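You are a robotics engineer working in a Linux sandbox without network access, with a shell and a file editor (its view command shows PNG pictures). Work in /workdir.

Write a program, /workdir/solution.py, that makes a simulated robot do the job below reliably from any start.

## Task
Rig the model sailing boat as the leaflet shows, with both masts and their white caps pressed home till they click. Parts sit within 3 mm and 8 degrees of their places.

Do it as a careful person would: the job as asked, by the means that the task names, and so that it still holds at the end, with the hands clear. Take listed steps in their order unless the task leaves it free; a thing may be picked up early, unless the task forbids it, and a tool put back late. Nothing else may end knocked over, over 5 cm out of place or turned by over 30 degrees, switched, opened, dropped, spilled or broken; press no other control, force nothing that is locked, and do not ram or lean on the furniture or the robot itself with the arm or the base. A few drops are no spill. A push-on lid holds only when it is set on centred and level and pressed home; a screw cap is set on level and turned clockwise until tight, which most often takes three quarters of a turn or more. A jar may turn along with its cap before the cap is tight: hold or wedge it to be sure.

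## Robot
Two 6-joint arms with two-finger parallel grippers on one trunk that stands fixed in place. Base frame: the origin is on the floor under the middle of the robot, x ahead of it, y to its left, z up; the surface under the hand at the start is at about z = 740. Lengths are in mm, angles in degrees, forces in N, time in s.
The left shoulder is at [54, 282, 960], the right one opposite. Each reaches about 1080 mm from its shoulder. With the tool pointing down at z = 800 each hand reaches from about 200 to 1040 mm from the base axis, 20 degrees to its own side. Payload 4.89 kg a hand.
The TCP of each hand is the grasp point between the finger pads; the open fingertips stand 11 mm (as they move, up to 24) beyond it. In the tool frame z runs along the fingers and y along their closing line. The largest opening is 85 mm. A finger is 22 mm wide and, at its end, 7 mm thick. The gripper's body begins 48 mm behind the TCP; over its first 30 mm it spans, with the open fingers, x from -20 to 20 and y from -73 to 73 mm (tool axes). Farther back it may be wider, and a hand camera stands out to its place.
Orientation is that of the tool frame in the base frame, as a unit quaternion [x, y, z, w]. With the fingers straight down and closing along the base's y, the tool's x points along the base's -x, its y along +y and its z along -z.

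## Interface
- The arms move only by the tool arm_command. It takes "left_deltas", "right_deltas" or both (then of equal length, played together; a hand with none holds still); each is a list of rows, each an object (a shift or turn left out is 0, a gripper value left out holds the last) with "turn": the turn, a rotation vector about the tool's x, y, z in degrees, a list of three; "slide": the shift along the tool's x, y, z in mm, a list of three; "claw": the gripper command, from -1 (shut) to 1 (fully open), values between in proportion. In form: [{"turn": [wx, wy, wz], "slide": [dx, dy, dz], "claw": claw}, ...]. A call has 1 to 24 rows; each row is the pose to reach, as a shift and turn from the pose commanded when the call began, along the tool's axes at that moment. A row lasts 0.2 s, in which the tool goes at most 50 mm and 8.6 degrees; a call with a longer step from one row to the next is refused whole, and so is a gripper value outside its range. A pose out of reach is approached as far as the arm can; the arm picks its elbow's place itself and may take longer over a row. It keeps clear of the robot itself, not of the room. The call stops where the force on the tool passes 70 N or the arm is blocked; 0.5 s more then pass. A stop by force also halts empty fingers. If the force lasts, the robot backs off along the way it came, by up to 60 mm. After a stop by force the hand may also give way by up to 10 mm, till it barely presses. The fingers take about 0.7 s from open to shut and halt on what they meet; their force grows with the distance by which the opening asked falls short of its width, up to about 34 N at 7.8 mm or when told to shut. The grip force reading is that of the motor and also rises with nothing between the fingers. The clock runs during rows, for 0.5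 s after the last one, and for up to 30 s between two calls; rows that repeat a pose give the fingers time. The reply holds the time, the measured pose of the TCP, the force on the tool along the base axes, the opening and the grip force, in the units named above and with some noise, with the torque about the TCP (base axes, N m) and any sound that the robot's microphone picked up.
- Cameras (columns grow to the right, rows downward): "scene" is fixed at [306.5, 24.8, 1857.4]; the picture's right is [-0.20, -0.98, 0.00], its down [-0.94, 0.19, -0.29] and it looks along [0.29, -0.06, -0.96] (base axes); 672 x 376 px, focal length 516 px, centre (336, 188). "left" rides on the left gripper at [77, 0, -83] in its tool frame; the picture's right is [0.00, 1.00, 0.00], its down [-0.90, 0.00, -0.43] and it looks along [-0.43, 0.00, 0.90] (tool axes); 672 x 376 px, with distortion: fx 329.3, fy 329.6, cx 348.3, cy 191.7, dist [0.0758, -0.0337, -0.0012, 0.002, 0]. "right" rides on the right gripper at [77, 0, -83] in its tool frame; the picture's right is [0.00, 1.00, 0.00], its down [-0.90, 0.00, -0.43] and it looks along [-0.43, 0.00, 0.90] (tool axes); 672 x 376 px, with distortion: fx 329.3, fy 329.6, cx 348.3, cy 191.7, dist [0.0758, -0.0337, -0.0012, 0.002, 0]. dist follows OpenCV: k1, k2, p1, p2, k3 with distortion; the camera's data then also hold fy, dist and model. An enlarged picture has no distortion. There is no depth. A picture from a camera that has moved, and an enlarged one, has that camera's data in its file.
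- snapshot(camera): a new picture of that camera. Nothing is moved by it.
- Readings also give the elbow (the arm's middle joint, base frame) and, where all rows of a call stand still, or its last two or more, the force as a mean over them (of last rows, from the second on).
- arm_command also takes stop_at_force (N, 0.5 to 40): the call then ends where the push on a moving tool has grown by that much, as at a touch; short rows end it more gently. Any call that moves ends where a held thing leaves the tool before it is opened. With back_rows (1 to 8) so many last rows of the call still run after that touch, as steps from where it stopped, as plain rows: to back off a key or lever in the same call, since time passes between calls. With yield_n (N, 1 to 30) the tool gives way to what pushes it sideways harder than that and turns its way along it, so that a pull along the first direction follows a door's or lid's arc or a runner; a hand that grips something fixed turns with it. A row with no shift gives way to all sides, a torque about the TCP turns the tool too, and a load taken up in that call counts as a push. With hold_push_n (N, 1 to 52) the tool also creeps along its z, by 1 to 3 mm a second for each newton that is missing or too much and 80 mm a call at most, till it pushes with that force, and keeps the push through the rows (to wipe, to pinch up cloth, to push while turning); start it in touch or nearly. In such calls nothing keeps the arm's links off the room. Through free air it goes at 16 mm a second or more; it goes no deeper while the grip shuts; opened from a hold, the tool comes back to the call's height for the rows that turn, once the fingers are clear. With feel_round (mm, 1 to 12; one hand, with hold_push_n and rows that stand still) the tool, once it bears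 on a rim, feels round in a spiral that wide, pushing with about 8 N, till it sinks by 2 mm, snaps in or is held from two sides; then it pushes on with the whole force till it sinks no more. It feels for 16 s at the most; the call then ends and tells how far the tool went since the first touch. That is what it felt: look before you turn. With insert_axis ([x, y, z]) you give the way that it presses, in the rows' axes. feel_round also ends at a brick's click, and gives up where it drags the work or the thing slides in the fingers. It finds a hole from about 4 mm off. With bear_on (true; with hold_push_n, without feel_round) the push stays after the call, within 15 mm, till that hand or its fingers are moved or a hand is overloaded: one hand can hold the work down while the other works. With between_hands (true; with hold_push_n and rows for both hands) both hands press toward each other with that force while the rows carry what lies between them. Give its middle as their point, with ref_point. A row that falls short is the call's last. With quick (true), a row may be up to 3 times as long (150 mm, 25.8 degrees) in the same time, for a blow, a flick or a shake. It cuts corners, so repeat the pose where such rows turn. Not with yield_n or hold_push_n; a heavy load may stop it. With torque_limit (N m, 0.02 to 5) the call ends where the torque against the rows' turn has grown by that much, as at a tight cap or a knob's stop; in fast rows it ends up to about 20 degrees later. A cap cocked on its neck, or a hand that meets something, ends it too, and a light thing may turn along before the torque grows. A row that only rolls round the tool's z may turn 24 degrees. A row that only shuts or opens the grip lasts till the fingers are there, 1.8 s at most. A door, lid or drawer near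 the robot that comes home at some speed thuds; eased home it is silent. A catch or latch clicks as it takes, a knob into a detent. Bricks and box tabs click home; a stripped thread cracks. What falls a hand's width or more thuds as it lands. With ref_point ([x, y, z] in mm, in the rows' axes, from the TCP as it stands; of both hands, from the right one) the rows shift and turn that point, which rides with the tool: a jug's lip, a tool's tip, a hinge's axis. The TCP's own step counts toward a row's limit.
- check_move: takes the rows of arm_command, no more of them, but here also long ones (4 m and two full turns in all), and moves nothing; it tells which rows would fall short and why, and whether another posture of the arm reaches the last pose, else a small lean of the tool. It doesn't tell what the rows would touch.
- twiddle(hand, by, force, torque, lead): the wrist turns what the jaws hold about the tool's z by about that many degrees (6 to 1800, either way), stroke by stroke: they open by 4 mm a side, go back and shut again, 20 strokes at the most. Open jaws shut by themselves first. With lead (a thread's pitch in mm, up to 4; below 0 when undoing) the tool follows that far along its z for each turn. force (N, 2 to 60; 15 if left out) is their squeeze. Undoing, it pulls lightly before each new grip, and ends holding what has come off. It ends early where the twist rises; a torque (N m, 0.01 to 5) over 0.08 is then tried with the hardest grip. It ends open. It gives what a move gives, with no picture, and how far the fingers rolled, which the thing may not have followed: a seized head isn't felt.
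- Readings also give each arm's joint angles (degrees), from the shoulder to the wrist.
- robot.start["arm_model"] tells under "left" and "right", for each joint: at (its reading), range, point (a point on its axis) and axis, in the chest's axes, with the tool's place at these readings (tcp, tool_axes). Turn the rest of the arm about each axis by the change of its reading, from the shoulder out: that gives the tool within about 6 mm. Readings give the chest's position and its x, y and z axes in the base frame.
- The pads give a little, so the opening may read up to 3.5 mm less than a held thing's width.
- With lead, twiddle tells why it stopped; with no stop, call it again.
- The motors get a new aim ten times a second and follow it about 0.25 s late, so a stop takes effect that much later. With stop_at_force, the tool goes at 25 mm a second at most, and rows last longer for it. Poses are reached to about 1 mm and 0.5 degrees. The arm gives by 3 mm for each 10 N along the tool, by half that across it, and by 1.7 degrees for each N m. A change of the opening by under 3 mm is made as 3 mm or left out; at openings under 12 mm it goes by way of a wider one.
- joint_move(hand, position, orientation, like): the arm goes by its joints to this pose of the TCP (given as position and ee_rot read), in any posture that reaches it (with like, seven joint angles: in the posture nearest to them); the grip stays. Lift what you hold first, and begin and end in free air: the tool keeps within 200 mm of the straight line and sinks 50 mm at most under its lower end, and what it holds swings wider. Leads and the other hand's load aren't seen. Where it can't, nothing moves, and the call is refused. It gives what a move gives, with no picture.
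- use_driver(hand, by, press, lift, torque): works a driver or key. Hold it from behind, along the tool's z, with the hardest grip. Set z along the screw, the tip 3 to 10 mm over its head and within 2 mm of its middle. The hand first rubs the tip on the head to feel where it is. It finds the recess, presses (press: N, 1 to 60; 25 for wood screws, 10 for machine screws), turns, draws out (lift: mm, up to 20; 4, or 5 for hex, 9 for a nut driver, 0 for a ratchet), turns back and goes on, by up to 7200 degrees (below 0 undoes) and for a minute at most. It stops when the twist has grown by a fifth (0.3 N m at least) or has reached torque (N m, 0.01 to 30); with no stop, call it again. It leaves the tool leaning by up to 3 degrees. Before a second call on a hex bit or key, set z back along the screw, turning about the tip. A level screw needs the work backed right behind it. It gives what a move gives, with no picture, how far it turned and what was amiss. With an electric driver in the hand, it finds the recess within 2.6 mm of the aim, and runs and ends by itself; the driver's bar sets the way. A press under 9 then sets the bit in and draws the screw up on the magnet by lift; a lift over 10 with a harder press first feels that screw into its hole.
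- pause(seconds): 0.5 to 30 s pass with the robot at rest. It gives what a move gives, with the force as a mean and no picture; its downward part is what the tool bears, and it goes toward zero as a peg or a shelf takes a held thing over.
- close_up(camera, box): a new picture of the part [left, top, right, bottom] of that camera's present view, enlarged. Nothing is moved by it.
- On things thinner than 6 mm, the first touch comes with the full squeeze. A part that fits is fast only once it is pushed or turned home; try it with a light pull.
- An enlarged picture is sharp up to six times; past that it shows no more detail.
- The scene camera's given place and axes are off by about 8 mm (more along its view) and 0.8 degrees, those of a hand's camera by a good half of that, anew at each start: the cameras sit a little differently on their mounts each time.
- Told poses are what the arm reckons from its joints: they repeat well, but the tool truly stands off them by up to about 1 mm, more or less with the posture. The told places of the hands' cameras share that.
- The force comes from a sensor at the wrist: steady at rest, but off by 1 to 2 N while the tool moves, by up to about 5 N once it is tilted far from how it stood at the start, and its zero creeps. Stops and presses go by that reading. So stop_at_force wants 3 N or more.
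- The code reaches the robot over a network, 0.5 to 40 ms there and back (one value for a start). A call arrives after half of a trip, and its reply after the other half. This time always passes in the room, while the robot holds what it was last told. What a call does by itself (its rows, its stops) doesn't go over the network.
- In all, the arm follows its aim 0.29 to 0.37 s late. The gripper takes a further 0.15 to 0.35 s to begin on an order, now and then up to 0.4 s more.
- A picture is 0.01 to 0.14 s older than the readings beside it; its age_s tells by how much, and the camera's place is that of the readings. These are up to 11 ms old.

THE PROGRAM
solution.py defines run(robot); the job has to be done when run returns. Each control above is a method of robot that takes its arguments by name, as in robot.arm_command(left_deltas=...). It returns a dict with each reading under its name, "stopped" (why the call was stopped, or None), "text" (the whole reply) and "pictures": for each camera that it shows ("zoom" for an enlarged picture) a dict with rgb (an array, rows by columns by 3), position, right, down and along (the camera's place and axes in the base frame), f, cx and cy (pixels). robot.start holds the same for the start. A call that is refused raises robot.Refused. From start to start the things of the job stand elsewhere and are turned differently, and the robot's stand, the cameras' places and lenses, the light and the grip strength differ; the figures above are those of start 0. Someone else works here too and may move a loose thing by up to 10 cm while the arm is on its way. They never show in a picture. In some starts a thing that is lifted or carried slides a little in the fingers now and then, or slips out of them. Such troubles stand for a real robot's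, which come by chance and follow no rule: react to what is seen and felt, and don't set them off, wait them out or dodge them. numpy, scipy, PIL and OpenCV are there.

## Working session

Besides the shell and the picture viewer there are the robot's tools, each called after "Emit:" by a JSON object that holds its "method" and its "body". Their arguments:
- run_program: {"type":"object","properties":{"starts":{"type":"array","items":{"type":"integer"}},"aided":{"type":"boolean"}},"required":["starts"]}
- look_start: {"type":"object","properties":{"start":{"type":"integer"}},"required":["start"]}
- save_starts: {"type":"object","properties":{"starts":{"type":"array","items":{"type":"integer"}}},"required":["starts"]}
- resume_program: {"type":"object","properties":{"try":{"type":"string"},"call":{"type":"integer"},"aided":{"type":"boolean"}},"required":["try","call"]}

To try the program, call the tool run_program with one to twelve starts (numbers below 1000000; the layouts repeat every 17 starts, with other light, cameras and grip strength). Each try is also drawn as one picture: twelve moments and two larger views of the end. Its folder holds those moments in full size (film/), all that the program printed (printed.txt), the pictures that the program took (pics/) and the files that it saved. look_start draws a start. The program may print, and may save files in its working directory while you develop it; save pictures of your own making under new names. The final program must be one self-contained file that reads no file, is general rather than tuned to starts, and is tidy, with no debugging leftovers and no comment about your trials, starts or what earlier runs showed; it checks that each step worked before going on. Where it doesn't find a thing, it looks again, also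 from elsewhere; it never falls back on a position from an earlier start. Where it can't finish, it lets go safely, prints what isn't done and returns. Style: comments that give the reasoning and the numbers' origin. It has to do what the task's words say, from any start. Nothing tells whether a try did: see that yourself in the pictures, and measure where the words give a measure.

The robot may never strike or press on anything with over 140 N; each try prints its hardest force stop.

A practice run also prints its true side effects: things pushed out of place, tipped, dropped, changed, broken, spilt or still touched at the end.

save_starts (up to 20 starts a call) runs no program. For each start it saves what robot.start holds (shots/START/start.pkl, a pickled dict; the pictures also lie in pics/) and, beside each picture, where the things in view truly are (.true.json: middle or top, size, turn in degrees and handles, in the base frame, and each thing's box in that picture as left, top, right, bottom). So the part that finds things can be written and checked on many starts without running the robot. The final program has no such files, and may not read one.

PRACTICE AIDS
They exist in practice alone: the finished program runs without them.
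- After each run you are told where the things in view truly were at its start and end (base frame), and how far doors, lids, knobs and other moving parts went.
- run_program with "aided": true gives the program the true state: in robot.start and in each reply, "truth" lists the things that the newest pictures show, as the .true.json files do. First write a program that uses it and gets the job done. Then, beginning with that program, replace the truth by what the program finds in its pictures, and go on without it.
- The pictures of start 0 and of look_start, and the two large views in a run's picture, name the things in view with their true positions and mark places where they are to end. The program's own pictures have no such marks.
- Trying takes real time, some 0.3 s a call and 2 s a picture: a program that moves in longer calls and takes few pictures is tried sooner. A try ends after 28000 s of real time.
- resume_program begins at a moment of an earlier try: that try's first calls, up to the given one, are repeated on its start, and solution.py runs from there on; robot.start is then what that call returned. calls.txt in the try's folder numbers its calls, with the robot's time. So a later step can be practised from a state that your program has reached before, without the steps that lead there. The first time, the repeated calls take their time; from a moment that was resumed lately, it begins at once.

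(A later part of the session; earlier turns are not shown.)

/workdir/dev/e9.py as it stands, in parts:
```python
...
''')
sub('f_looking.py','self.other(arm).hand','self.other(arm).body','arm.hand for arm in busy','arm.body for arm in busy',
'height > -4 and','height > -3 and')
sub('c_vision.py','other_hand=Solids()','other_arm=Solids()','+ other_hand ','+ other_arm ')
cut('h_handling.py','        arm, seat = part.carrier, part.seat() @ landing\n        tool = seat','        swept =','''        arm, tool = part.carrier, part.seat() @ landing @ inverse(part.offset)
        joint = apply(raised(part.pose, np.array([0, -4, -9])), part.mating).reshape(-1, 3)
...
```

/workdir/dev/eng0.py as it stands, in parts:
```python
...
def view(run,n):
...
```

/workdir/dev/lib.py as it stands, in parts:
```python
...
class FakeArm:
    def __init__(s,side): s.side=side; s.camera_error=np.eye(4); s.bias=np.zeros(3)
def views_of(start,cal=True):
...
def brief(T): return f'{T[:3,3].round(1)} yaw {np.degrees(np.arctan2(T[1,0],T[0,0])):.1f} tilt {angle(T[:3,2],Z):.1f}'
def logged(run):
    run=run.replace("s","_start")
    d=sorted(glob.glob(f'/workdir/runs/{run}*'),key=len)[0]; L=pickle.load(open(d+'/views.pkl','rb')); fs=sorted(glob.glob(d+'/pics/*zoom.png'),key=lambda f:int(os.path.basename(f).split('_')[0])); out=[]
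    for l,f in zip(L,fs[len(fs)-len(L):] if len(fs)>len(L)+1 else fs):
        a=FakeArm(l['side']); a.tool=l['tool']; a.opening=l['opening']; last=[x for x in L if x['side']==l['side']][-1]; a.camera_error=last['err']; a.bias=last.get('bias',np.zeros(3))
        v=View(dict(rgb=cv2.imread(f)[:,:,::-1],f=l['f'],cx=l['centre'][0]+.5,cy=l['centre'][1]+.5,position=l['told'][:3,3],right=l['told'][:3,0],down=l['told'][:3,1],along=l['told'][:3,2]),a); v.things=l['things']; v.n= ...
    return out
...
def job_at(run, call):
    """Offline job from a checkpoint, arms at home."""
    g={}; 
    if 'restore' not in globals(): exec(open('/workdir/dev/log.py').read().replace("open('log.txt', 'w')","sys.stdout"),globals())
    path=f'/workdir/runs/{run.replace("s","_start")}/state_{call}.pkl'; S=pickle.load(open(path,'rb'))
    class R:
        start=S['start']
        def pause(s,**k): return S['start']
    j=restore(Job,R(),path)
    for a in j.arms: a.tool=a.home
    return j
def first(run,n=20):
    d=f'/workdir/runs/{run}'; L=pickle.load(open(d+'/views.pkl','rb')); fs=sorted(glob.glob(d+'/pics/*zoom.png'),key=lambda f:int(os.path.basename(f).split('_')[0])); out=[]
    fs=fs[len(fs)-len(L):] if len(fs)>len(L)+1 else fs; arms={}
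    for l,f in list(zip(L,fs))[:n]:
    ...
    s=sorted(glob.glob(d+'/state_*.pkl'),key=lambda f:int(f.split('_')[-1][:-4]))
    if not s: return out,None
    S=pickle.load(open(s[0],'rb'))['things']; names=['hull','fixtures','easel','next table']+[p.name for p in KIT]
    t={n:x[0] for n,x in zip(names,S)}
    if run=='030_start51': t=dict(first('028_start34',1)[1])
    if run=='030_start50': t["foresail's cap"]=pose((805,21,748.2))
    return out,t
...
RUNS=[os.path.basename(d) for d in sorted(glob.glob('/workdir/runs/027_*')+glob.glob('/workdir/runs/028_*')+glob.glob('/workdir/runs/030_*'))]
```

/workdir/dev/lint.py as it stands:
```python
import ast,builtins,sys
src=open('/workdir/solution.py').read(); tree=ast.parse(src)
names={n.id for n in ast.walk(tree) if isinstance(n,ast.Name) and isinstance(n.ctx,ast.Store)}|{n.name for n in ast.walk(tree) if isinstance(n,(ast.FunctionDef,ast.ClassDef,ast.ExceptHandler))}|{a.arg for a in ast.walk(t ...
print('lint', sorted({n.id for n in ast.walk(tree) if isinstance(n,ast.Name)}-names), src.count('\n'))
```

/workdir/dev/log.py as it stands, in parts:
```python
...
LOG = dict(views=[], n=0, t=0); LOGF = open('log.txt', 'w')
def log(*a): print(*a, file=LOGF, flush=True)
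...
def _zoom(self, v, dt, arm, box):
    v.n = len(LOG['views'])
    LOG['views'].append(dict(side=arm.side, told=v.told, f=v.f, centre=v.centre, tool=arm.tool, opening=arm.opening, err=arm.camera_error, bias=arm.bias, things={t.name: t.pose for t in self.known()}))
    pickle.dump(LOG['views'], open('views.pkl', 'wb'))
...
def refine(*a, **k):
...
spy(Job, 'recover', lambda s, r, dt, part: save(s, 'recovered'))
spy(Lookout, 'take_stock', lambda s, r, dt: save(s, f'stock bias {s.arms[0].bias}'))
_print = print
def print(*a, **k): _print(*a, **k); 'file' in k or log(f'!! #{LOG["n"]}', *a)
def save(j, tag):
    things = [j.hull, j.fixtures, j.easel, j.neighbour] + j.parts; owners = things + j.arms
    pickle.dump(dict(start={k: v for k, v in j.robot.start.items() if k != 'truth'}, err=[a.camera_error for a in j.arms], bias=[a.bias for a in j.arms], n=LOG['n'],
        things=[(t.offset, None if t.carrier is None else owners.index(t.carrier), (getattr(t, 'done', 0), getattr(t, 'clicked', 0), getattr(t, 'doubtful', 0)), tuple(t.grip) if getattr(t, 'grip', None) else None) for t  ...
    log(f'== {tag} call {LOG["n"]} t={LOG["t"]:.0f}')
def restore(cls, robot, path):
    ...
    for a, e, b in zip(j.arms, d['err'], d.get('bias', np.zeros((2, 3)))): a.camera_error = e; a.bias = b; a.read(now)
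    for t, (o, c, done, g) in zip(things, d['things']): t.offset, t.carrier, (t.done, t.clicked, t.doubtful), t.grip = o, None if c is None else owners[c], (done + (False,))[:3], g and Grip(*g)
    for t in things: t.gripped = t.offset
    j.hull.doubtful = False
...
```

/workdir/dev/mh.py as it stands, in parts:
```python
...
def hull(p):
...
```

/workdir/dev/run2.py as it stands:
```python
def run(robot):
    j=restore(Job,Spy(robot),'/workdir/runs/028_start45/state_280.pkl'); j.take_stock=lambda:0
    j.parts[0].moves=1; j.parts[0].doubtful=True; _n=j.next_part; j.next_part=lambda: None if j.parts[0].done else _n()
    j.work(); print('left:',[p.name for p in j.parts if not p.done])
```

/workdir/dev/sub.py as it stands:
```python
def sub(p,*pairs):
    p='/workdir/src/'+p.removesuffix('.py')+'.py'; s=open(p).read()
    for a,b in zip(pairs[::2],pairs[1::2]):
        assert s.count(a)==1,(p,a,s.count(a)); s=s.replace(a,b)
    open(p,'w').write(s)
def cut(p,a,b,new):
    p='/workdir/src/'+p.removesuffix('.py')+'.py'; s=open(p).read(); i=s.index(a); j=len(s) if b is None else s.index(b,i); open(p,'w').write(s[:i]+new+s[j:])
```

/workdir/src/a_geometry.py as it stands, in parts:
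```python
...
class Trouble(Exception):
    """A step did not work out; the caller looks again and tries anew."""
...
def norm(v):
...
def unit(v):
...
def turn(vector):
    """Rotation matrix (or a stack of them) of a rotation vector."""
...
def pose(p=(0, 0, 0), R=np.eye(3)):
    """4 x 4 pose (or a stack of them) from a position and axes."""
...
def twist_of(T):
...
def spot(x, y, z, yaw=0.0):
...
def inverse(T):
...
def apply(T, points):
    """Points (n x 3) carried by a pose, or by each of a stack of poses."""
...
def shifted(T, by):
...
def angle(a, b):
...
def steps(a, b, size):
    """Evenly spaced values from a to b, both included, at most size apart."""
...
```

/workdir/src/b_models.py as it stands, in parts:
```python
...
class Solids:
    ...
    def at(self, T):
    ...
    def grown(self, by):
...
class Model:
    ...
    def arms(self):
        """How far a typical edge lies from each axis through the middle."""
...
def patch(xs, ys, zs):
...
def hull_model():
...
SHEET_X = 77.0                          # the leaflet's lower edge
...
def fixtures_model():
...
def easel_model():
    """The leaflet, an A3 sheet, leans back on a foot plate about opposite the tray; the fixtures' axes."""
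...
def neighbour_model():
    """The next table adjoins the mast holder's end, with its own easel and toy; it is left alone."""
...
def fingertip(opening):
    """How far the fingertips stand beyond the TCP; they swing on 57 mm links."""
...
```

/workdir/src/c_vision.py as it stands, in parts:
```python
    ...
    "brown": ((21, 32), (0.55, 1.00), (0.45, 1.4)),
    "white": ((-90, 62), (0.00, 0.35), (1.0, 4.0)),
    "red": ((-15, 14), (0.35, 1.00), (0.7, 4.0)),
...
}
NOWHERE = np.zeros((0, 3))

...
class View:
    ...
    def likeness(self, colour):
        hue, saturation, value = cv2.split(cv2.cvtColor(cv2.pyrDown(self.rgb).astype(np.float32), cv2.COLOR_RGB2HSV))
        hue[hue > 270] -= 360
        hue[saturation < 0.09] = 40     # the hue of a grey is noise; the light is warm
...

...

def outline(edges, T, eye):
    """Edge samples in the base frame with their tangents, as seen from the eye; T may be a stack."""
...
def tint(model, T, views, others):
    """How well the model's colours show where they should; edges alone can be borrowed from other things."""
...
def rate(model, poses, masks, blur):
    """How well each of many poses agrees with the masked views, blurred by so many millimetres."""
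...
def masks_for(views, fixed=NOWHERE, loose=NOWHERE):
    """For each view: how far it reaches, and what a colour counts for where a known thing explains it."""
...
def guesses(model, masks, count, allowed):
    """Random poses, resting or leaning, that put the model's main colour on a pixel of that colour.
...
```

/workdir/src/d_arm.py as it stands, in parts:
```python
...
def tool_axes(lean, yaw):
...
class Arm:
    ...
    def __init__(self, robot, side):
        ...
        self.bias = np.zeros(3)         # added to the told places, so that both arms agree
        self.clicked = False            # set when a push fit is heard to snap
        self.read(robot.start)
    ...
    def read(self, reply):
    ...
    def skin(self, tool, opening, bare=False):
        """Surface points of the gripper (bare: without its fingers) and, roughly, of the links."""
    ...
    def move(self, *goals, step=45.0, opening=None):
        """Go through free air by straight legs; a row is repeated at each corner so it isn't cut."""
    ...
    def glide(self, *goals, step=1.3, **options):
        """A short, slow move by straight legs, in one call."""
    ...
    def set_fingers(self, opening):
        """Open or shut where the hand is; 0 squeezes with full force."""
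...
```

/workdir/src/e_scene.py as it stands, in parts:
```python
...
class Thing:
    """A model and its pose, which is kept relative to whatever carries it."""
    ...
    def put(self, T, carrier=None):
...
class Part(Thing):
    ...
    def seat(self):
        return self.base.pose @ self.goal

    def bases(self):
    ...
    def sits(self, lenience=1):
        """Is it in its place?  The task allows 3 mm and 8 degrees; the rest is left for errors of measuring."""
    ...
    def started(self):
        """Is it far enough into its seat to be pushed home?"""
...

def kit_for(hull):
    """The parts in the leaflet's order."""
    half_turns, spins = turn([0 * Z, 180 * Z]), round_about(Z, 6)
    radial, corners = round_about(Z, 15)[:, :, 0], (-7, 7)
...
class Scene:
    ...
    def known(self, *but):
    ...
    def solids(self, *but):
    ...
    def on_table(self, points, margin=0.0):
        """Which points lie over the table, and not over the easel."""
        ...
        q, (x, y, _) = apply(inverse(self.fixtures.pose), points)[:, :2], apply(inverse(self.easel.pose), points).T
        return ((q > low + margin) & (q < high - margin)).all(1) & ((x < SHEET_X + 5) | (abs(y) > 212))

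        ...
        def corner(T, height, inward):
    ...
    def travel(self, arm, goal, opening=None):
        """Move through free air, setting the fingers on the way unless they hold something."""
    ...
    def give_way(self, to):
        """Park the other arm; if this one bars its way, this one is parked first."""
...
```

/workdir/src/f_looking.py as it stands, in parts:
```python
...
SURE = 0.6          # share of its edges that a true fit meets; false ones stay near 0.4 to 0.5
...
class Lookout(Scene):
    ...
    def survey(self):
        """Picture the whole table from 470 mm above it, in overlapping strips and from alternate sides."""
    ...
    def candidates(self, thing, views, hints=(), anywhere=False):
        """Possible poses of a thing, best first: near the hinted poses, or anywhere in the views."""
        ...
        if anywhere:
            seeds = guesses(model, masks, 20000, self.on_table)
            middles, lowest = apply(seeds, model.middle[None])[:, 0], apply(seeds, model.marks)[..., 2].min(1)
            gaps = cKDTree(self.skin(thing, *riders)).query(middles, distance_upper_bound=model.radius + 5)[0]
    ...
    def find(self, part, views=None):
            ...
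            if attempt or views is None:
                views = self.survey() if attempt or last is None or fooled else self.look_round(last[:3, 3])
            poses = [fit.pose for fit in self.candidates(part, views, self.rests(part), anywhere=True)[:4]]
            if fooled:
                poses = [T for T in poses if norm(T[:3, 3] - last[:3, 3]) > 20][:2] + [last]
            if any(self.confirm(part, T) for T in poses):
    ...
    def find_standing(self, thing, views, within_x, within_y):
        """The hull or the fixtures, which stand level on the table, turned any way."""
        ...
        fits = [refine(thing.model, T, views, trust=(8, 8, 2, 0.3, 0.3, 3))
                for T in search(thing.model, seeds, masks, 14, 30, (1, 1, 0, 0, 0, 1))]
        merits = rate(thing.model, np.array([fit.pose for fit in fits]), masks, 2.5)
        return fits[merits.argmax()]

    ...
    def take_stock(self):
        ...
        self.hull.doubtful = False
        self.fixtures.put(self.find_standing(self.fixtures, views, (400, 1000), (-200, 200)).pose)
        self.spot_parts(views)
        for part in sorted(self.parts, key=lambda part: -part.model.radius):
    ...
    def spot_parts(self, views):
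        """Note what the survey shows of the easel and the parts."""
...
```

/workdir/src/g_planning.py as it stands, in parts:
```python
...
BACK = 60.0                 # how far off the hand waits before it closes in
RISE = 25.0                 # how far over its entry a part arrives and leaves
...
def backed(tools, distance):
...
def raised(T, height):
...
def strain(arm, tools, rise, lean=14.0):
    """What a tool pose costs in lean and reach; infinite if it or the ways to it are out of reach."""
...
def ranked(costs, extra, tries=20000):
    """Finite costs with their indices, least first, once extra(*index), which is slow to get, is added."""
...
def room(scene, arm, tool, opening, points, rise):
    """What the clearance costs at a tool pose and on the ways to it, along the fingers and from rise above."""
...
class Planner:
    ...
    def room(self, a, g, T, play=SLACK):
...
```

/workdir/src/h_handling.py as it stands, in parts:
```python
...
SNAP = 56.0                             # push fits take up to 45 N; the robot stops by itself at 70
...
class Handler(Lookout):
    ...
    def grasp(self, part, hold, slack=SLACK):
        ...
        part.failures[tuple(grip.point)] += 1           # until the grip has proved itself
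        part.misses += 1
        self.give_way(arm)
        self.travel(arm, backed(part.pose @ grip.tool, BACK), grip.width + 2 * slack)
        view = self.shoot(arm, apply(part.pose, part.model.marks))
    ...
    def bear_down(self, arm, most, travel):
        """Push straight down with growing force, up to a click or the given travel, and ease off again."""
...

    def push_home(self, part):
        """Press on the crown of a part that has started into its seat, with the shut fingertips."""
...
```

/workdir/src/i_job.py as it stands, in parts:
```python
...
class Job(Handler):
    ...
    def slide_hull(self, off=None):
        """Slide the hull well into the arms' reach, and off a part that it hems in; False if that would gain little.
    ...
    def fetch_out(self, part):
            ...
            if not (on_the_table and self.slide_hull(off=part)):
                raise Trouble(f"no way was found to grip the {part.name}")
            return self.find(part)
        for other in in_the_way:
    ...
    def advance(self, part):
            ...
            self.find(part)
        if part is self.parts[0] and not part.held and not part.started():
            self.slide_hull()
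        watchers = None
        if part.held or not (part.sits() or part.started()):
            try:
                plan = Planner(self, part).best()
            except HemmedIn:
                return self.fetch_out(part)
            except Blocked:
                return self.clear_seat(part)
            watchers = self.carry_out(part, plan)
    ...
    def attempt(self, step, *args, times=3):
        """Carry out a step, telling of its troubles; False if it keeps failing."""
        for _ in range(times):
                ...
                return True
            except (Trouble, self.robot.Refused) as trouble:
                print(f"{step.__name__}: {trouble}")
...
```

```bash
cd /workdir/dev; cat > e.py <<'E'
from sub import *
sub('c_vision',
'''"white": ((-90, 62), (0.00, 0.35), (1.0, 4.0)),''','''"white": ((-90, 62), (0.00, 0.40), (1.0, 4.0)),''',
'''NOWHERE = np''','''TABLE_TINT = np.array([0.87, 1, 0.72])      # red, green and blue of the table, to a camera without a colour cast
NOWHERE = np''',
'''        hue, saturation, value = cv2.split(cv2.cvtColor(cv2.pyrDown(self.rgb).astype(np.float32), cv2.COLOR_RGB2HSV))
''','''        rgb = np.minimum(cv2.pyrDown(self.rgb) * self.arm.gains, 255)
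        hue, saturation, value = cv2.split(cv2.cvtColor(rgb.astype(np.float32), cv2.COLOR_RGB2HSV))
''',
'''def outline(edges''','''def white_balance(views):
    """Gains that take out a camera's colour cast, from views of which the table is the larger and least red part."""
    pixels = np.vstack([view.rgb[::8, ::8].reshape(-1, 3) for view in views]) + 1.0
    tints = pixels / pixels[:, 1:2]
    table = (tints[:, 0] < 1.17 * np.percentile(tints[:, 0], 25)) & (tints[:, 2] < 1)
    gains = TABLE_TINT / np.median(tints[table], 0)
    return gains / gains.min()      # so that what is burnt out stays white


def outline(edges''')
sub('d_arm','''        self.clicked = False            # set''','''        self.gains = np.ones(3)         # the camera's white balance
        self.clicked = False            # set''')
sub('e_scene','''        return self.base.pose @ self.goal
''','''        return (self.base.pose if self.ready else self.base.seat()) @ self.goal
''',
'''

def kit_for''','''
    def perched(self):
        """Is one end of it down in its slot, and the other up on the rim?"""
        if self.crown is None or self.clicks:
            return False
        _, asides, heights = (apply(inverse(self.seat()) @ self.pose, self.mating) - self.mating).T
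        return abs(asides).max() < 4 and heights.min() < 3.5 and 5 < heights.max() < 22 and angle(self.pose[:3, 2], Z) < 15


def kit_for''')
sub('f_looking','''14, 30, (1, 1, 0, 0, 0, 1))]
        merits = rate(thing.model, np.array([fit.pose for fit in fits]), masks, 2.5)
''','''14, 60, (1, 1, 0, 0, 0, 1))]
        merits = rate(thing.model, np.array([fit.pose for fit in fits]), masks, 2.5) + [fit.support for fit in fits]
''',
'''        views = self.survey()
        self.hull.put(self.find_standing''','''        views = self.survey()
        for arm in self.arms:
            arm.gains = white_balance([view for view in views if view.arm is arm])
        self.hull.put(self.find_standing''',
'''        self.fixtures.put(self.find_standing(self.fixtures, views, (400, 1000), (-200, 200)).pose)
''','''        fit = self.find_standing(self.fixtures, views, (400, 1000), (-200, 200))
        if fit.support < SURE - 0.23:       # the parts hide some of their edges; false fits stay under 0.3
            raise Trouble("the tray and the holders were not found")
        self.fixtures.put(fit.pose)
''')
cut('h_handling','    def push_home(self',None,'''    def poise_tips(self, part, point, rise, stroke=0 * Z):
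        """Bring shut fingertips to rise above a point; returns the arm, and its pose with them at the point."""
        slant, bearing, yaw = patch(range(0, 41, 5), range(0, 360, 30), range(0, 360, 30)).T
        leans = (turn(bearing[:, None] * Z) @ Y) * slant[:, None]
        tools, points = pose(point, tool_axes(leans, yaw)) @ pose(-fingertip(0) * Z), self.skin(part)

        def extra(a, i):
            return max(room(self, self.arms[a], shifted(tools[i], by), 0, points, rise) for by in steps(0 * Z, stroke, 15))

        for _, (a, i) in ranked(np.array([strain(arm, tools, rise, 8) for arm in self.arms]), extra, 1500):
            arm = self.arms[a]
            self.give_way(arm)
            self.travel(arm, raised(tools[i], rise), 0)
            arm.set_fingers(0)
            return arm, tools[i]
        raise Trouble(f"the fingertips cannot get at the {part.name}")

    def push_home(self, part):
        """Press on the crown of a part that has started into its seat."""
        crown, home = apply(part.pose, [part.crown])[0], apply(part.seat(), [part.crown])[0]
        arm, tool = self.poise_tips(part, np.append(crown[:2], home[2]), crown[2] - home[2] + RISE)
        arm.clicked = False
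        if arm.glide(raised(tool, -3), stop_at_force=4)["stopped"]:
            if not part.clicks:         # the board may be wedged aslant in its slot, so its top is drawn upright
                arm.glide(shifted(arm.tool, (home - crown) * (1, 1, 0) - Z), stop_at_force=5)
            self.bear_down(arm, SNAP if part.clicks else 8, crown[2] - home[2] + 3)
        part.clicked |= part.clicks and arm.clicked
        arm.move(raised(arm.tool, 12), backed(raised(arm.tool, 12), BACK - 12), step=12)
        return [arm]

    def shove(self, part):
        """Push a perched board along its slot by its high end, till that drops in and is out of the fingers' way."""
        low, high = sorted(apply(part.pose, part.mating * (1, 1, -1)), key=lambda corner: corner[2])
        way = unit((low - high) * (1, 1, 0))
        stroke = way * (12 + max(way @ (part.seat()[:3, 3] - part.middle), 2))
        arm, tool = self.poise_tips(part, high - 17 * way - 6 * Z, RISE, stroke)       # a finger is 22 mm wide
        if not arm.glide(tool, step=2, stop_at_force=4)["stopped"]:
            arm.glide(shifted(tool, stroke), stop_at_force=4)
        arm.move(raised(arm.tool, 12), backed(raised(arm.tool, 12), BACK - 12), step=12)
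        return [arm]
''')
sub('i_job','''        if part is self.parts[0] and not part.held and not part.started():
            self.slide_hull()
        watchers = None
        if part.held or not (part.sits() or part.started()):
            try:
''','''        watchers = None
        if not part.held and part.perched():
            watchers = self.shove(part)
        elif part.held or not (part.sits() or part.started()):
            if part is self.parts[0] and not part.held:
                self.slide_hull()
            try:
''',
'''                raise Trouble(f"no way was found to grip the {part.name}")
''','''                part.misses += 1
                raise Trouble(f"no way was found to grip the {part.name}")
''',
'''        """Carry out a step, telling of its troubles; False if it keeps failing."""''',
'''        """Carry out a step, telling of its troubles, the numerics' included; False if it keeps failing."""''',
'''except (Trouble, self.robot.Refused) as trouble''','''except (Trouble, self.robot.Refused, ValueError, cv2.error) as trouble''')
E
python3 e.py; sed -i "s/s.bias=np.zeros(3)$/s.bias=np.zeros(3); s.gains=np.ones(3)/" lib.py
python3 - <<'E'
s=open('/workdir/dev/log.py').read()
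s=s.replace("bias=[a.bias for a in j.arms], n=","bias=[a.bias for a in j.arms], gains=[a.gains for a in j.arms], n=")
s=s.replace("    for t, (o, c, done, g) in","    for a, g in zip(j.arms, d.get('gains', np.ones((2, 3)))): a.gains = g\n    for t, (o, c, done, g) in")
s=s.replace("bias=arm.bias, things","bias=arm.bias, gains=arm.gains, things")
s=s.replace("f'stock bias {s.arms[0].bias}'","f'stock bias {s.arms[0].bias} gains {s.arms[0].gains} {s.arms[1].gains}'")
s=s.replace("def print(*a, **k): _print(*a, **k); 'file' in k or log(f'!! #{LOG[\"n\"]}', *a)","def print(*a, **k):\n    _print(*a, **k); 'file' in k or log(f'!! #{LOG[\"n\"]}', *a)\n    if isinstance(sys.exc_info()[1], (ValueError, cv2.error)): import traceback; _print('NUMERIC'); log(traceback.format_exc())")
open('/workdir/dev/log.py','w').write(s)
s=open('/workdir/dev/lib.py').read()
s=s.replace("a.bias=last.get('bias',np.zeros(3))","a.bias=last.get('bias',np.zeros(3)); a.gains=last.get('gains',a.gains)")
open('/workdir/dev/lib.py','w').write(s)
E
grep -n "def steps" -A8 ../src/a_geometry.py; sed -n 100,160p ../src/d_arm.py; cat > q.py <<'E'
from lib import *
class J(Lookout):
    def __init__(s):
        s.hull, s.fixtures = Thing("hull", hull_model()), Thing("fixtures", fixtures_model())
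        s.easel, s.neighbour = Thing("easel", easel_model()), Thing("next table", neighbour_model())
        s.parts = kit_for(s.hull)
for run in RUNS[int(sys.argv[1])::2]:
    V,t=first(run); j=J(); arms={v.arm for v in V}
    for a in arms: a.gains=white_balance([v for v in V if v.arm is a])
    if run=='030_start51': t['hull']=spot(579,-15.8,740.6,-89.9)
    j.hull.put(t['hull']); j.fixtures.put(t['fixtures']); j.spot_parts(V); out=[]
    for p in j.parts:
        same=[t[q.name] for q in j.parts if q.model is p.model and t[q.name] is not None]
        if p.pose is None: out.append(p.name+':None'); continue
        d=min(norm(p.middle-apply(T,[p.model.middle])[0]) for T in same)
        if d>6: out.append(f'{p.name}:{d:.0f}{"?"*p.doubtful}')
    print(run[-2:],*[a.gains.round(2) for a in sorted(arms,key=lambda a:a.side)],*out,flush=True)
E
(OMP_NUM_THREADS=1 python3 q.py 0 > /tmp/o0 2>&1 &  OMP_NUM_THREADS=1 timeout 570 python3 q.py 1 > /tmp/o1 2>&1; wait) ; cat /tmp/o0 /tmp/o1
```

```text
119:def steps(a, b, size):
120-    """Evenly spaced values from a to b, both included, at most size apart."""
121-    return np.linspace(a, b, int(np.ceil(np.linalg.norm(np.subtract(b, a)) / size - 1e-9)) + 1)

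    def send(self, tools, claw=None, **options):
        """One call through the given tool poses, which are taken relative to where the tool is."""
        relative = inverse(self.tool) @ np.asarray(tools)
        rows = [{"slide": T[:3, 3].tolist(), "turn": turn_of(T[:3, :3]).tolist()} for T in relative]
        if claw is not None:
            rows[0]["claw"] = float(claw)
        return self.read(self.robot.arm_command(**{self.side + "_deltas": rows}, **options))

    def between(self, a, b, step, turn_step=7.5):
        """Tool poses from a (left out) to b: straight, and rolling the way the wrist can."""
        (lean0, yaw0), (lean1, yaw1) = lean_and_yaw(a), lean_and_yaw(b)
        if angle(a[:3, 0], b[:3, 0]) + angle(a[:3, 2], b[:3, 2]) < 20:
            spin = wrap(yaw1 - yaw0)
        else:
            roll = self.posture(a)[1] - self.posture(b)[1]      # the joint counts against the yaw
            spin = roll + wrap(yaw1 - yaw0 - roll)
        n = int(np.ceil(max(norm(b[:3, 3] - a[:3, 3]) / step, (abs(spin) + norm(lean1 - lean0)) / turn_step, 1)))
        t = np.arange(1, n + 1) / n
        return pose(a[:3, 3] + np.outer(t, b[:3, 3] - a[:3, 3]),
                    tool_axes(lean0 + np.outer(t, lean1 - lean0), yaw0 + t * spin))

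    def move(self, *goals, step=45.0, opening=None):
        """Go through free air by straight legs; a row is repeated at each corner so it isn't cut."""
        rows, at = [], self.tool
        for goal in goals:
            rows += list(self.between(at, goal, step)) + [goal]
            at = goal
        while rows:
            # A call's rows are turns from its first pose, so they must stay short of a half turn.
            call, rows = rows[:22], rows[22:]
            reply = self.send(call, None if opening is None else claw_for(opening))
            if reply["stopped"] or norm(self.tool[:3, 3] - call[-1][:3, 3]) > 40:
                raise Trouble(f"the {self.side} arm was stopped on its way")
        # After a push the commanded pose is no longer the true one; a second call makes up for that.
        if norm(self.tool[:3, 3] - goals[-1][:3, 3]) > 3:
            self.glide(goals[-1], step=8, stop_at_force=15)
        if norm(self.tool[:3, 3] - goals[-1][:3, 3]) > 6:
            raise Trouble(f"the {self.side} arm fell short of its goal")
        self.unloaded = self.force      # the sensor's zero depends on how the tool is turned

    def glide(self, *goals, step=1.3, **options):
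        """A short, slow move by straight legs, in one call."""
        legs = list(itertools.pairwise((self.tool,) + goals))
        step = max(step, sum(norm(b[:3, 3] - a[:3, 3]) for a, b in legs) / (23 - len(legs)))
        spin = max(2.5, sum(turned(a, b) for a, b in legs) / 8)
        return self.send([T for a, b in legs for T in self.between(a, b, step, spin)][:23] + [goals[-1]], **options)

    def set_fingers(self, opening):
        """Open or shut where the hand is; 0 squeezes with full force."""
        return self.send([self.tool] * 2, claw_for(opening))


def claw_for(opening):
    return np.clip(opening / 42.6 - 1, -1, 1)


def told_camera(picture):
    u, _, vt = np.linalg.svd(np.column_stack([picture[k] for k in ("right", "down", "along")]))
    return pose(picture["position"], u @ vt)
20 [1.04 1.04 1.  ] [1.12 1.08 1.  ]
30 [1.01 1.   1.09] [1.   1.03 1.26]
32 [1.   1.01 1.07] [1.02 1.   1.03]
34 [1.09 1.07 1.  ] [1.05 1.03 1.  ]
36 [1.14 1.08 1.  ] [1.01 1.04 1.  ]
38 [1.03 1.   1.18] [1.   1.02 1.15]
40 [1.02 1.   1.11] [1.03 1.   1.19]
42 [1.06 1.04 1.  ] [1.   1.03 1.01]
44 [1.   1.03 1.05] [1.03 1.04 1.  ]
46 [1.01 1.   1.03] [1.   1.02 1.08]
48 [1.05 1.05 1.  ] [1.01 1.02 1.  ]
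Traceback (most recent call last):
  File "/workdir/dev/q.py", line 16, in <module>
    if d>6: out.append(f'{p.name}:{d:.0f}{"?"*p.doubtful}')
                                          ~~~^~~~~~~~~~~
TypeError: can't multiply sequence by non-int of type 'numpy.bool'
27 [1.03 1.   1.  ] [1.07 1.03 1.  ]
31 [1.02 1.05 1.  ] [1.   1.03 1.03]
Traceback (most recent call last):
  File "/workdir/dev/q.py", line 16, in <module>
    if d>6: out.append(f'{p.name}:{d:.0f}{"?"*p.doubtful}')
                                          ~~~^~~~~~~~~~~
TypeError: can't multiply sequence by non-int of type 'numpy.bool'
```

```bash
cd /workdir/dev; sed -i 's/"?"\*p.doubtful/"?"*int(p.doubtful)/; s/for run in RUNS\[int(sys.argv\[1\])::2\]:/for run in [r for r in RUNS if int(r[-2:])>=50 or int(r[-2:]) in (33,35,37,39,41,43,45,47,49)][int(sys.argv[1])::2]:/' q.py; (OMP_NUM_THREADS=1 timeout 570 python3 q.py 0 > /tmp/o0 2>&1 &  OMP_NUM_THREADS=1 timeout 570 python3 q.py 1 > /tmp/o1 2>&1; wait) ; cat /tmp/o0 /tmp/o1
```

```text
33 [1.01 1.   1.01] [1.02 1.   1.03] foresail's cap:95?
37 [1.   1.08 1.14] [1.   1.08 1.12]
41 [1.03 1.   1.  ] [1.   1.   1.03]
45 [1.07 1.08 1.  ] [1.05 1.07 1.  ]
49 [1.   1.01 1.01] [1.01 1.03 1.  ]
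51 [1.   1.21 1.26] [1.   1.05 1.09]
53 [1.08 1.08 1.  ] [1.24 1.15 1.  ]
55 [1.   1.04 1.1 ] [1.   1.02 1.04]
57 [1.04 1.05 1.  ] [1.   1.07 1.03]
35 [1.03 1.04 1.  ] [1.09 1.06 1.  ]
39 [1.03 1.01 1.  ] [1.02 1.   1.01]
43 [1.02 1.   1.05] [1.06 1.   1.08]
47 [1.01 1.   1.12] [1.01 1.   1.23]
50 [1.   1.02 1.11] [1.   1.   1.18]
52 [1.07 1.07 1.  ] [1.1  1.07 1.  ]
54 [1.15 1.11 1.  ] [1.16 1.12 1.  ]
56 [1.02 1.   1.05] [1.02 1.   1.06]
```

```bash
cd /workdir/dev; cat > q2.py <<'E'
from lib import *
m=easel_model(); out=[]
for run in RUNS[:24]:
    V,t=first(run); T=t['easel']
    if run=='030_start51': continue
    f=refine(m,T,V,trust=(4,6,1,.2,1,1),about=T@pose((77,0,4)),reach=(5,3,2,1,.6))
    out.append(f'{run[-2:]} {twist_of(inverse(T@pose((77,0,4)))@f.pose@pose((77,0,4)))[[0,1,2,4,5]].round(1)} {f.support:.2f}')
print('\n'.join(out))
E
python3 q2.py; grep -n "easel" ../src/*.py | cut -c1-170
```

```text
20 [ 2.1 -3.3  0.   0.3  1.8] 0.66
27 [-1.5  2.2  0.4  0.6 -0.5] 0.81
30 [-2.   1.5  3.6 -0.3  0.1] 0.69
31 [ 3.3 -0.3 -0.1  0.4 -0.4] 0.57
32 [ 2.9 -0.6 -0.1  0.   0.1] 0.66
33 [-2.2 -0.3  4.7 -1.4 -0.2] 0.74
34 [ 2.2  0.4 -0.1 -0.6  0.6] 0.79
35 [-1.8  0.3  2.1  1.4 -0.4] 0.59
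36 [ 0.8  0.2  0.2 -0.6 -0. ] 0.89
37 [ 1.7 -0.1 -1.2 -0.7  1. ] 0.61
38 [ 0.9  0.6  0.  -1.5  0. ] 0.85
39 [ 0.7  1.1  0.  -0.1 -0.1] 0.90
40 [ 0.4  1.   0.5 -0.  -0.1] 0.86
41 [ 1.8  0.7 -2.2  0.5  0.2] 0.85
42 [ 1.6 -2.5 -0.7  0.3  0.9] 0.68
43 [-1.4 -0.9 -0.4 -0.4 -0.7] 0.51
44 [-1.6  2.3  0.6 -0.2 -0.6] 0.90
45 [ 1.2 -0.1  0.4  0.8  0.8] 0.87
46 [ 0.3 -1.9 -0.2 -1.1  0.4] 0.45
47 [-2.3 -0.8  3.3 -0.8  0.2] 0.68
48 [ 3.6  0.8 -1.4 -0.4 -0.3] 0.69
49 [ 3.  -0.4 -0.3 -0.6  0.1] 0.68
50 [-1.8  2.2  3.7 -0.6 -0.1] 0.68
../src/b_models.py:255:# Tray, pole rack and mast holder are screwed down, and the leaflet's easel stands behind them.
../src/b_models.py:281:def easel_model():
../src/b_models.py:293:    """The next table adjoins the mast holder's end, with its own easel and toy; it is left alone."""
../src/e_scene.py:192:        self.easel, self.neighbour = Thing("easel", easel_model()), Thing("next table", neighbour_model())
../src/e_scene.py:196:        things = [self.hull, self.fixtures, self.easel, self.neighbour] + self.parts
../src/e_scene.py:212:        """Which points lie over the table, and not over the easel."""
../src/e_scene.py:214:        q, (x, y, _) = apply(inverse(self.fixtures.pose), points)[:, :2], apply(inverse(self.easel.pose), points).T
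../src/f_looking.py:111:        around = self.solids(thing, self.easel, self.neighbour, *riders)
../src/f_looking.py:257:        tools = tools[(tools[:, 2, 3] > TABLE + 270) & (tools[:, 2, 2] < -0.75)]    # above the masts and the easel
../src/f_looking.py:294:        """Note what the survey shows of the easel and the parts."""
../src/f_looking.py:297:        self.easel.put(seeds[rate(self.easel.model, seeds, masks_for(views), 3).argmax()])
```

```bash
cd /workdir/dev; cat > e.py <<'E'
from sub import *
sub('f_looking','''        around = self.solids(thing, self.easel, self.neighbour, *riders)
''','''        sheet = self.easel.model.solids[:1].at(self.easel.pose @ pose(3 * X))      # as far back as it may be
        around = self.solids(thing, self.easel, self.neighbour, *riders) + sheet
''')
E
python3 e.py; sed -i 's/int(r\[-2:\])>=50 or int(r\[-2:\]) in (33,35,37,39,41,43,45,47,49)/int(r[-2:]) in (33,50,30,47)/' q.py; (OMP_NUM_THREADS=1 timeout 570 python3 q.py 0 > /tmp/o0 2>&1 &  OMP_NUM_THREADS=1 timeout 570 python3 q.py 1 > /tmp/o1 2>&1; wait) ; cat /tmp/o0 /tmp/o1; cat rs.sh b.sh; ./rs.sh 030_start54 131 "j.parts[0].put(j.parts[0].seat()@pose((-2.1,.5,4.2),turn(4.8*Y))); j.parts[0].doubtful=True"
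```

```text
30 [1.01 1.   1.09] [1.   1.03 1.26]
47 [1.01 1.   1.12] [1.01 1.   1.23]
33 [1.01 1.   1.01] [1.02 1.   1.03] foresail's cap:95?
50 [1.   1.02 1.11] [1.   1.   1.18] foresail's cap:100?
#!/bin/sh
# rs.sh RUN CALL : build a dev solution that resumes from a checkpoint
cat > /workdir/dev/run2.py <<EOF
def run(robot):
    j=restore(Job,Spy(robot),'/workdir/runs/$1/state_$2.pkl'); j.take_stock=lambda:0
    $3
    j.work(); print('left:',[p.name for p in j.parts if not p.done])
EOF
/workdir/dev/b.sh run2
#!/bin/sh
cd /workdir && cat src/*.py dev/log.py dev/${1:-run2}.py > solution.py && python3 dev/lint.py
lint [] 2601
```

```bash
cd /workdir/dev; cat > q2.py <<'E'
from lib import *
exec(open('q.py').read().split('for run in')[0])
for run in ('027_start33','030_start50'):
    V,t=first(run); j=J(); arms={v.arm for v in V}
    for a in arms: a.gains=white_balance([v for v in V if v.arm is a])
    for th in [j.hull,j.fixtures,j.easel,j.neighbour]+j.parts[:-1]: th.put(t[th.name])
    p=j.parts[-1]; T=t[p.name]
    masks = masks_for(V, j.skin(*[t for t in j.known() if t is not j.fixtures]), j.skin(j.fixtures, p))
    f=refine(p.model,T,V,j.solids(p).grown(2)); print(run,'true',brief(T),'->',brief(f.pose),round(f.support,2),f.seen,rate(p.model,f.pose[None],masks,1.2),rate(p.model,f.pose[None],masks,3.6), round(tint(p.model,f.pose,V,j.solids(p)),2))
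    for k in range(3):
        fs=j.candidates(p,V,anywhere=True)
        for f in fs[:4]: print('   ',brief(f.pose),round(f.support,2),f.seen,rate(p.model,f.pose[None],masks,1.2),rate(p.model,f.pose[None],masks,3.6))
        print()
E
python3 q2.py
```

```text
027_start33 true [881.2 -25.1 760. ] yaw 45.8 tilt 58.9 -> [881.  -25.  760.3] yaw 45.9 tilt 58.9 0.63 246 [1.23] [1.23] 1.0
    [810.6  22.2 752.5] yaw 163.9 tilt 45.7 0.71 105 [1.77] [1.71]
    [810.8  22.4 750.9] yaw -114.6 tilt 31.2 0.67 96 [1.74] [1.73]

    [806.3  21.5 748. ] yaw -167.0 tilt 0.0 0.84 79 [1.42] [1.43]
    [811.2  22.  749.9] yaw 51.6 tilt 25.9 0.74 95 [1.76] [1.74]
    [809.   22.1 755.1] yaw -96.6 tilt 36.8 0.69 104 [1.8] [1.75]
    [810.8  22.2 750.9] yaw 6.0 tilt 29.3 0.69 101 [1.76] [1.74]

    [810.9  22.4 750.5] yaw 16.9 tilt 25.0 0.73 107 [1.77] [1.74]
    [809.8  22.3 753.5] yaw -101.9 tilt 37.8 0.68 102 [1.79] [1.75]
    [809.5  22.1 754.2] yaw 124.2 tilt 36.9 0.69 105 [1.73] [1.69]
    [810.4  22.2 752.3] yaw -50.1 tilt 39.6 0.68 103 [1.76] [1.72]

030_start50 true [805.   21.  748.2] yaw 0.0 tilt 0.0 -> [808.4  20.  742.5] yaw -0.1 tilt 2.8 0.86 63 [1.17] [1.27] 0.91
    [810.6  20.4 751.2] yaw -24.2 tilt 21.7 0.71 103 [1.53] [1.56]
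    [810.4  20.4 752.2] yaw 70.9 tilt 37.8 0.66 102 [1.54] [1.56]
    [883.5  -6.2 745.3] yaw -113.7 tilt 59.1 0.65 163 [1.27] [1.28]

    [883.4  -4.5 745.6] yaw -113.2 tilt 59.1 0.72 146 [1.26] [1.27]
    [881.3  14.  749.3] yaw -131.6 tilt 59.1 0.58 195 [1.38] [1.36]
    [884.8  -8.6 757.5] yaw -59.6 tilt 58.6 0.56 197 [1.33] [1.42]
    [800.3  20.9 764.7] yaw 19.1 tilt 138.3 0.51 204 [1.3] [1.39]

    [883.7  11.4 745.2] yaw -113.0 tilt 59.1 0.69 150 [1.29] [1.27]
    [879.7  -6.6 751.7] yaw -134.3 tilt 59.1 0.53 195 [1.3] [1.31]
```

```bash
cd /workdir/dev; grep -n "on_table" ../src/*.py | cut -c1-160; cat > e.py <<'E'
from sub import *
sub('e_scene','''        """Which points lie over the table, and not over the easel."""''','''        """Which points lie over the table, and not over the easel, by a margin."""''',
'''((x < SHEET_X + 5) | (abs(y) > 212))''','''((x < SHEET_X + 5 - margin) | (abs(y) > 212 + margin))''')
sub('f_looking','''            seeds = guesses(model, masks, 20000, self.on_table)
''','''            seeds = guesses(model, masks, 20000, lambda places: self.on_table(places, 12))  # the leaflet shows every colour
''')
E
python3 e.py; python3 q2.py | tail -14; sed -n 140,275p ../src/g_planning.py
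```

```text
../src/e_scene.py:211:    def on_table(self, points, margin=0.0):
../src/f_looking.py:104:            seeds = guesses(model, masks, 20000, self.on_table)
../src/f_looking.py:108:            seeds = seeds[self.on_table(middles) & (gaps > 0.7 * np.ptp(model.skin, axis=0).min() / 2)
../src/f_looking.py:158:        return -3 < self.leeway(thing, T, solids) < 6 and self.on_table(apply(T, [thing.model.middle]))[0]
../src/g_planning.py:184:        return stages[free & (steady | anyhow) & self.scene.on_table(skins.reshape(-1, 3), 60).reshape(count, -1).all(1)]
    [804.4  21.3 766.4] yaw 164.6 tilt 180.0 0.62 222 [1.72] [1.68]
    [798.5  24.4 754.1] yaw -131.4 tilt 81.0 0.59 171 [1.68] [1.66]

030_start50 true [805.   21.  748.2] yaw 0.0 tilt 0.0 -> [808.4  20.  742.5] yaw -0.1 tilt 2.8 0.86 63 [1.28] [1.32] 0.91
    [806.4  19.8 748. ] yaw -96.8 tilt 0.0 0.74 78 [1.06] [1.19]
    [797.3  17.8 757. ] yaw -175.9 tilt 90.0 0.45 220 [1.23] [1.32]
    [ 632.6 -280.7  746.9] yaw 168.7 tilt 18.5 0.26 105 [1.1] [1.14]
    [1085.3  567.8  740.9] yaw 43.9 tilt 3.9 0.1 71 [1.1] [1.09]

    [ 644.4 -317.9  764. ] yaw -154.6 tilt 140.1 0.16 128 [1.12] [1.04]

    [810.7  20.3 752. ] yaw -84.5 tilt 41.2 0.67 101 [1.36] [1.42]
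    [806.4  19.9 748. ] yaw -68.0 tilt 0.0 0.74 78 [0.97] [1.08]

    def blindness(self, g, T):
        """What it costs that the hand's camera sees little of the part at T or of its seat, or sees them side on."""
        part, tool = self.part, T @ self.tools[g]
        eye, joint = (tool @ CAMERA)[:3, 3], apply(T, part.mating)
        solids = gripper_model(round(self.grips[g].width)).solids[:-2].at(tool) + part.model.solids.at(T) + self.solids
        cost = max(angle(eye - joint.mean(0), Z) - 50, 0) * 2
        for model, at in ((part.model, T), (part.base.model, part.base.pose)):
            points = outline(model.edges, at, eye)[0]
            points = points[norm(points[:, None] - joint).min(1) < 45]
            q = apply(inverse(tool @ CAMERA), points)
            seen = (abs(q[:, :2]) < q[:, 2:] * (0.95, 0.52)).all(1)
            cost += 250 * max(0.2 - np.sum(~solids.hide(points[seen], eye)) / len(points), 0)
        return cost

    def hold(self, a, g, t=None):
        return Hold(self.arms[a], self.grips[g], None if t is None else self.part.landings[t])

    def assorted(self, costs, extra):
        """The best option, with its cost, for each arm, point of the part, slant to its axis and side for the camera."""
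        kinds = np.column_stack([[grip.point for grip in self.grips], np.round(angle(self.tools[:, :3, 2], Z) / 15),
                                 self.tools[:, 2, 0] > 0.01])
        found = []
        for a, kind in itertools.product(range(2), np.unique(kinds, axis=0)):
            members = np.flatnonzero((kinds == kind).all(1))
            best = ranked(costs[a, members], lambda i, *t: extra(a, members[i], *t), 50)
            found += [(cost, (a, members[i], *t)) for cost, (i, *t) in itertools.islice(best, 1)]
        return sorted(found)

    def on_the_table(self, avoid=NOWHERE, anyhow=False, count=1500):
        """Random poses in which the part rests steadily on a free stretch of the table.

        anyhow: in any attitude instead, and as low there as the hand that holds it can come.
        """
        model, yaws = self.part.model, RANDOM.uniform(0, 360, count)
        if anyhow:
            R = tool_axes(RANDOM.normal(size=(count, 3)) * (35, 35, 0), yaws) @ self.part.offset[:3, :3]
            heights = np.hstack([R[:, 2] @ model.skin.T, R[:, 2] @ apply(self.tools[-1], self.outlines[-1]).T - 4])
        else:
            R = turn(yaws[:, None] * Z) @ turn(swing(RANDOM.choice(model.ups, count), Z)) @ RANDOM.choice(self.part.twins[:, :3, :3], count)
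            heights = R[:, 2] @ model.skin.T
        stages = pose(RANDOM.uniform((330, -520, TABLE), (850, 520, TABLE), (count, 3)) - heights.min(1)[:, None] * Z, R)
        skins = apply(stages, model.skin[::len(model.skin) // 40])
        free = cKDTree(np.vstack([self.points, avoid])[:, :2]).query(skins[..., :2])[0].min(1) > 40
        steady = np.ptp(heights, axis=1) < 2 * np.ptp(model.skin, axis=0).min()
        return stages[free & (steady | anyhow) & self.scene.on_table(skins.reshape(-1, 3), 60).reshape(count, -1).all(1)]

    def in_the_air(self, count=1500):
        """Random poses in front of the robot, above the masts."""
        places = RANDOM.uniform((450, -150, TABLE + 330), (680, 150, TABLE + 430), (count, 3))
        return pose(places, Rotation.random(count, RANDOM).as_matrix()) @ pose(-self.part.model.middle)

    def strains(self, options, stages, lean=14.0):
        """Cost of each option at each stage, as far as it is quick to get."""
        costs = np.zeros((len(options), len(stages)))
        for row, (cost, (a, g, *_)) in zip(costs, options):
            tools = stages @ self.tools[g]
            above = apply(tools, self.outlines[g])[..., 2].min(1) > TABLE
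            row[:] = np.where(above, cost + strain(self.arms[a], tools, self.rise, lean), np.inf)
        return costs

    def direct(self):
        def extra(a, g, t):
            return self.pick_cost(a, g) + (np.isfinite(self.pick_cost(a, g)) and self.place_cost(a, g, t))

        for cost, index in ranked(self.picks[..., None] + self.places, extra, 6000):
            return Plan(cost + 30 * self.part.held * self.part.setbacks, self.hold(*index), None, None)

    def by_the_table(self, gives, takes):
        stages = self.on_the_table()
        costs = self.strains(gives, stages) + self.strains(takes, stages).min(0) + REGRASP
        for cost, (i, s) in ranked(costs, lambda i, s: self.room(*gives[i][1], stages[s]), 3000):
            return Plan(cost, self.hold(*gives[i][1]), stages[s], None)

    def by_the_other_hand(self, gives, takes):
        stages = self.in_the_air()
        costs = self.strains(gives, stages, 28)[:, None] + self.strains(takes, stages, 28) + REGRASP
        for i, j in np.ndindex(costs.shape[:2]):
            (a, g), (b, h, _) = gives[i][1], takes[j][1]
            costs[i, j] += np.inf if a == b else cramp(hands_apart(self.grips[g], self.grips[h]) / 4 - 2)

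        def extra(i, j, s):
            (a, g), (b, h, _) = gives[i][1], takes[j][1]
            ends = [(self.arms[a], stages[s] @ self.tools[g]), (self.arms[b], stages[s] @ self.tools[h])]
            return sum(cramp(self.scene.clearance(arm, backed(tool, (0, BACK)), 40, np.vstack([self.points, other.skin(at, 40, bare=True)])) - 26)
                       for (arm, tool), (other, at) in (ends, ends[::-1]))

        for cost, (i, j, s) in ranked(costs, extra, 600):
            return Plan(cost, self.hold(*gives[i][1]), stages[s], self.hold(*takes[j][1]))

    def aside(self, avoid=NOWHERE):
        """Just put the part down somewhere free, where it is easier to get at."""
        gives = self.assorted(self.picks, self.pick_cost)
        for anyhow in (False, self.part.held):
            stages = self.on_the_table(avoid, anyhow)
            unsteady = angle(stages[:, :3, 2], Z) / 10 + (apply(stages, [self.part.model.middle])[:, 0, 2] - TABLE) / 3
            for cost, (i, s) in ranked(self.strains(gives, stages) + unsteady, lambda i, s: self.room(*gives[i][1], stages[s]), 3000):
                return Plan(cost, self.hold(*gives[i][1]), stages[s], None)
        if self.part.held:
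            raise Trouble(f"no place was found to put the {self.part.name} down")
        raise HemmedIn(f"no way was found to grip the {self.part.name}")

    def squeeze_in(self, loose):
        """A hold with little slack and no room above, and the loose parts that have to go for it, as few as may be."""
        def hinders(points, a, g):
            tool, opening = self.part.pose @ self.tools[g], self.grips[g].width + 2 * TIGHT
            way_out = backed(raised(tool, CRAWL), steps(10, BACK, 5)) @ inverse(self.tools[g])
            return np.inf if self.snags(way_out, points) else room(self.scene, self.arms[a], tool, opening, points, CRAWL)

        def in_the_way(a, g):
            return [other for other in loose if hinders(apply(other.pose, other.model.skin), a, g) > REGRASP]

        def extra(a, g):
            cost = self.grip_cost(g) or hinders(self.points, a, g)
            return cost + (np.isfinite(cost) and 3 * REGRASP * len(in_the_way(a, g)))

        for _, index in ranked(self.picks, extra, 3000):
            return self.hold(*index), in_the_way(*index)
        return None, []

    def best(self):
        if self.roofed(self.landings[0]):
            raise Blocked(f"something lies over the {self.part.name}'s place")
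        plans = [self.direct()]
        if not plans[0] or plans[0].cost > REGRASP + 10:
            good = np.where(self.places < self.places.min() + 14, self.places, np.inf)
            gives = self.assorted(self.picks, self.pick_cost)
            takes = self.assorted(good, self.place_cost) or self.assorted(self.places, self.place_cost)
            if not takes:
                raise Blocked(f"the {self.part.name}'s place is out of reach or blocked")
            plans.append(self.by_the_table(gives, takes[:40]))
            if self.part.model.radius > SMALL:
                plans.append(self.by_the_other_hand(gives[:40], takes[:40]))
        plan = min(filter(None, plans), key=lambda plan: plan.cost, default=None)
        # Two changes of grip beat a very poor plan, unless the part has been moved about before.
        return plan if plan and (plan.cost < 2 * REGRASP + 20 or self.part.moves > 1) else self.aside()
```

```bash
cd /workdir/dev; ./rs.sh 030_start54 131 "j.parts[0].doubtful=True; j.parts[2:]=[]"
```

```text
lint [] 2601
```

Emit:
{"method": "resume_program", "body": {"try": "030_start54", "call": 131}}

```text
start 54: the program ran to its end; ended at 397 s after 51 calls; force stops 0; side effects: none; picture: runs/031_start54/film.png
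truly, at the start (base frame, mm): model boat hull middle [916.0, -92.0, 790.0], turned -80.0 degrees; hiking pole middle [685.0, -508.0, 763.0], turned 93.0 degrees; hiking pole middle [683.0, -468.0, 763.0], turned 90.0 degrees; hiking pole middle [683.0, -436.0, 763.0], turned 90.0 degrees; hiking pole middle [683.0, -404.0, 763.0], turned 90.0 degrees; hiking pole middle [683.0, -372.0, 763.0], turned 90.0 degrees; hiking pole middle [683.0, -340.0, 763.0], turned 90.0 degrees; thwart middle [637.0, -239.0, 761.0], turned 88.0 degrees; thwart middle [635.0, -195.0, 761.0], turned 90.0 degrees; thwart middle [633.0, -134.0, 761.0], turned 89.0 degrees; water keg middle [769.0, 146.0, 758.0], turned 6.0 degrees; water keg middle [733.0, -294.0, 758.0], turned -23.0 degrees; name board middle [635.0, 65.0, 764.0], turned 90.0 degrees; steering oar middle [880.0, 284.0, 782.0], turned 90.0 degrees; mainsail middle [667.0, 273.0, 851.0], turned 90.0 degrees; foresail middle [794.0, 295.0, 837.0], turned 90.0 degrees
truly, at the end (base frame, mm): model boat hull middle [848.0, -131.0, 790.0], turned -84.0 degrees; hiking pole middle [685.0, -508.0, 763.0], turned 93.0 degrees; hiking pole middle [683.0, -468.0, 763.0], turned 90.0 degrees; hiking pole middle [683.0, -436.0, 763.0], turned 90.0 degrees; hiking pole middle [683.0, -404.0, 763.0], turned 90.0 degrees; hiking pole middle [683.0, -372.0, 763.0], turned 90.0 degrees; hiking pole middle [683.0, -340.0, 763.0], turned 90.0 degrees; thwart middle [637.0, -239.0, 761.0], turned 88.0 degrees; thwart middle [635.0, -195.0, 761.0], turned 90.0 degrees; thwart middle [633.0, -134.0, 761.0], turned 89.0 degrees; water keg middle [769.0, 146.0, 758.0], turned 6.0 degrees; water keg middle [834.0, 34.0, 821.0], turned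 20.0 degrees; name board middle [786.0, -138.0, 776.0], turned -83.0 degrees; steering oar middle [880.0, 284.0, 782.0], turned 90.0 degrees; mainsail middle [667.0, 273.0, 851.0], turned 90.0 degrees; foresail middle [794.0, 295.0, 837.0], turned 90.0 degrees
left: []
```

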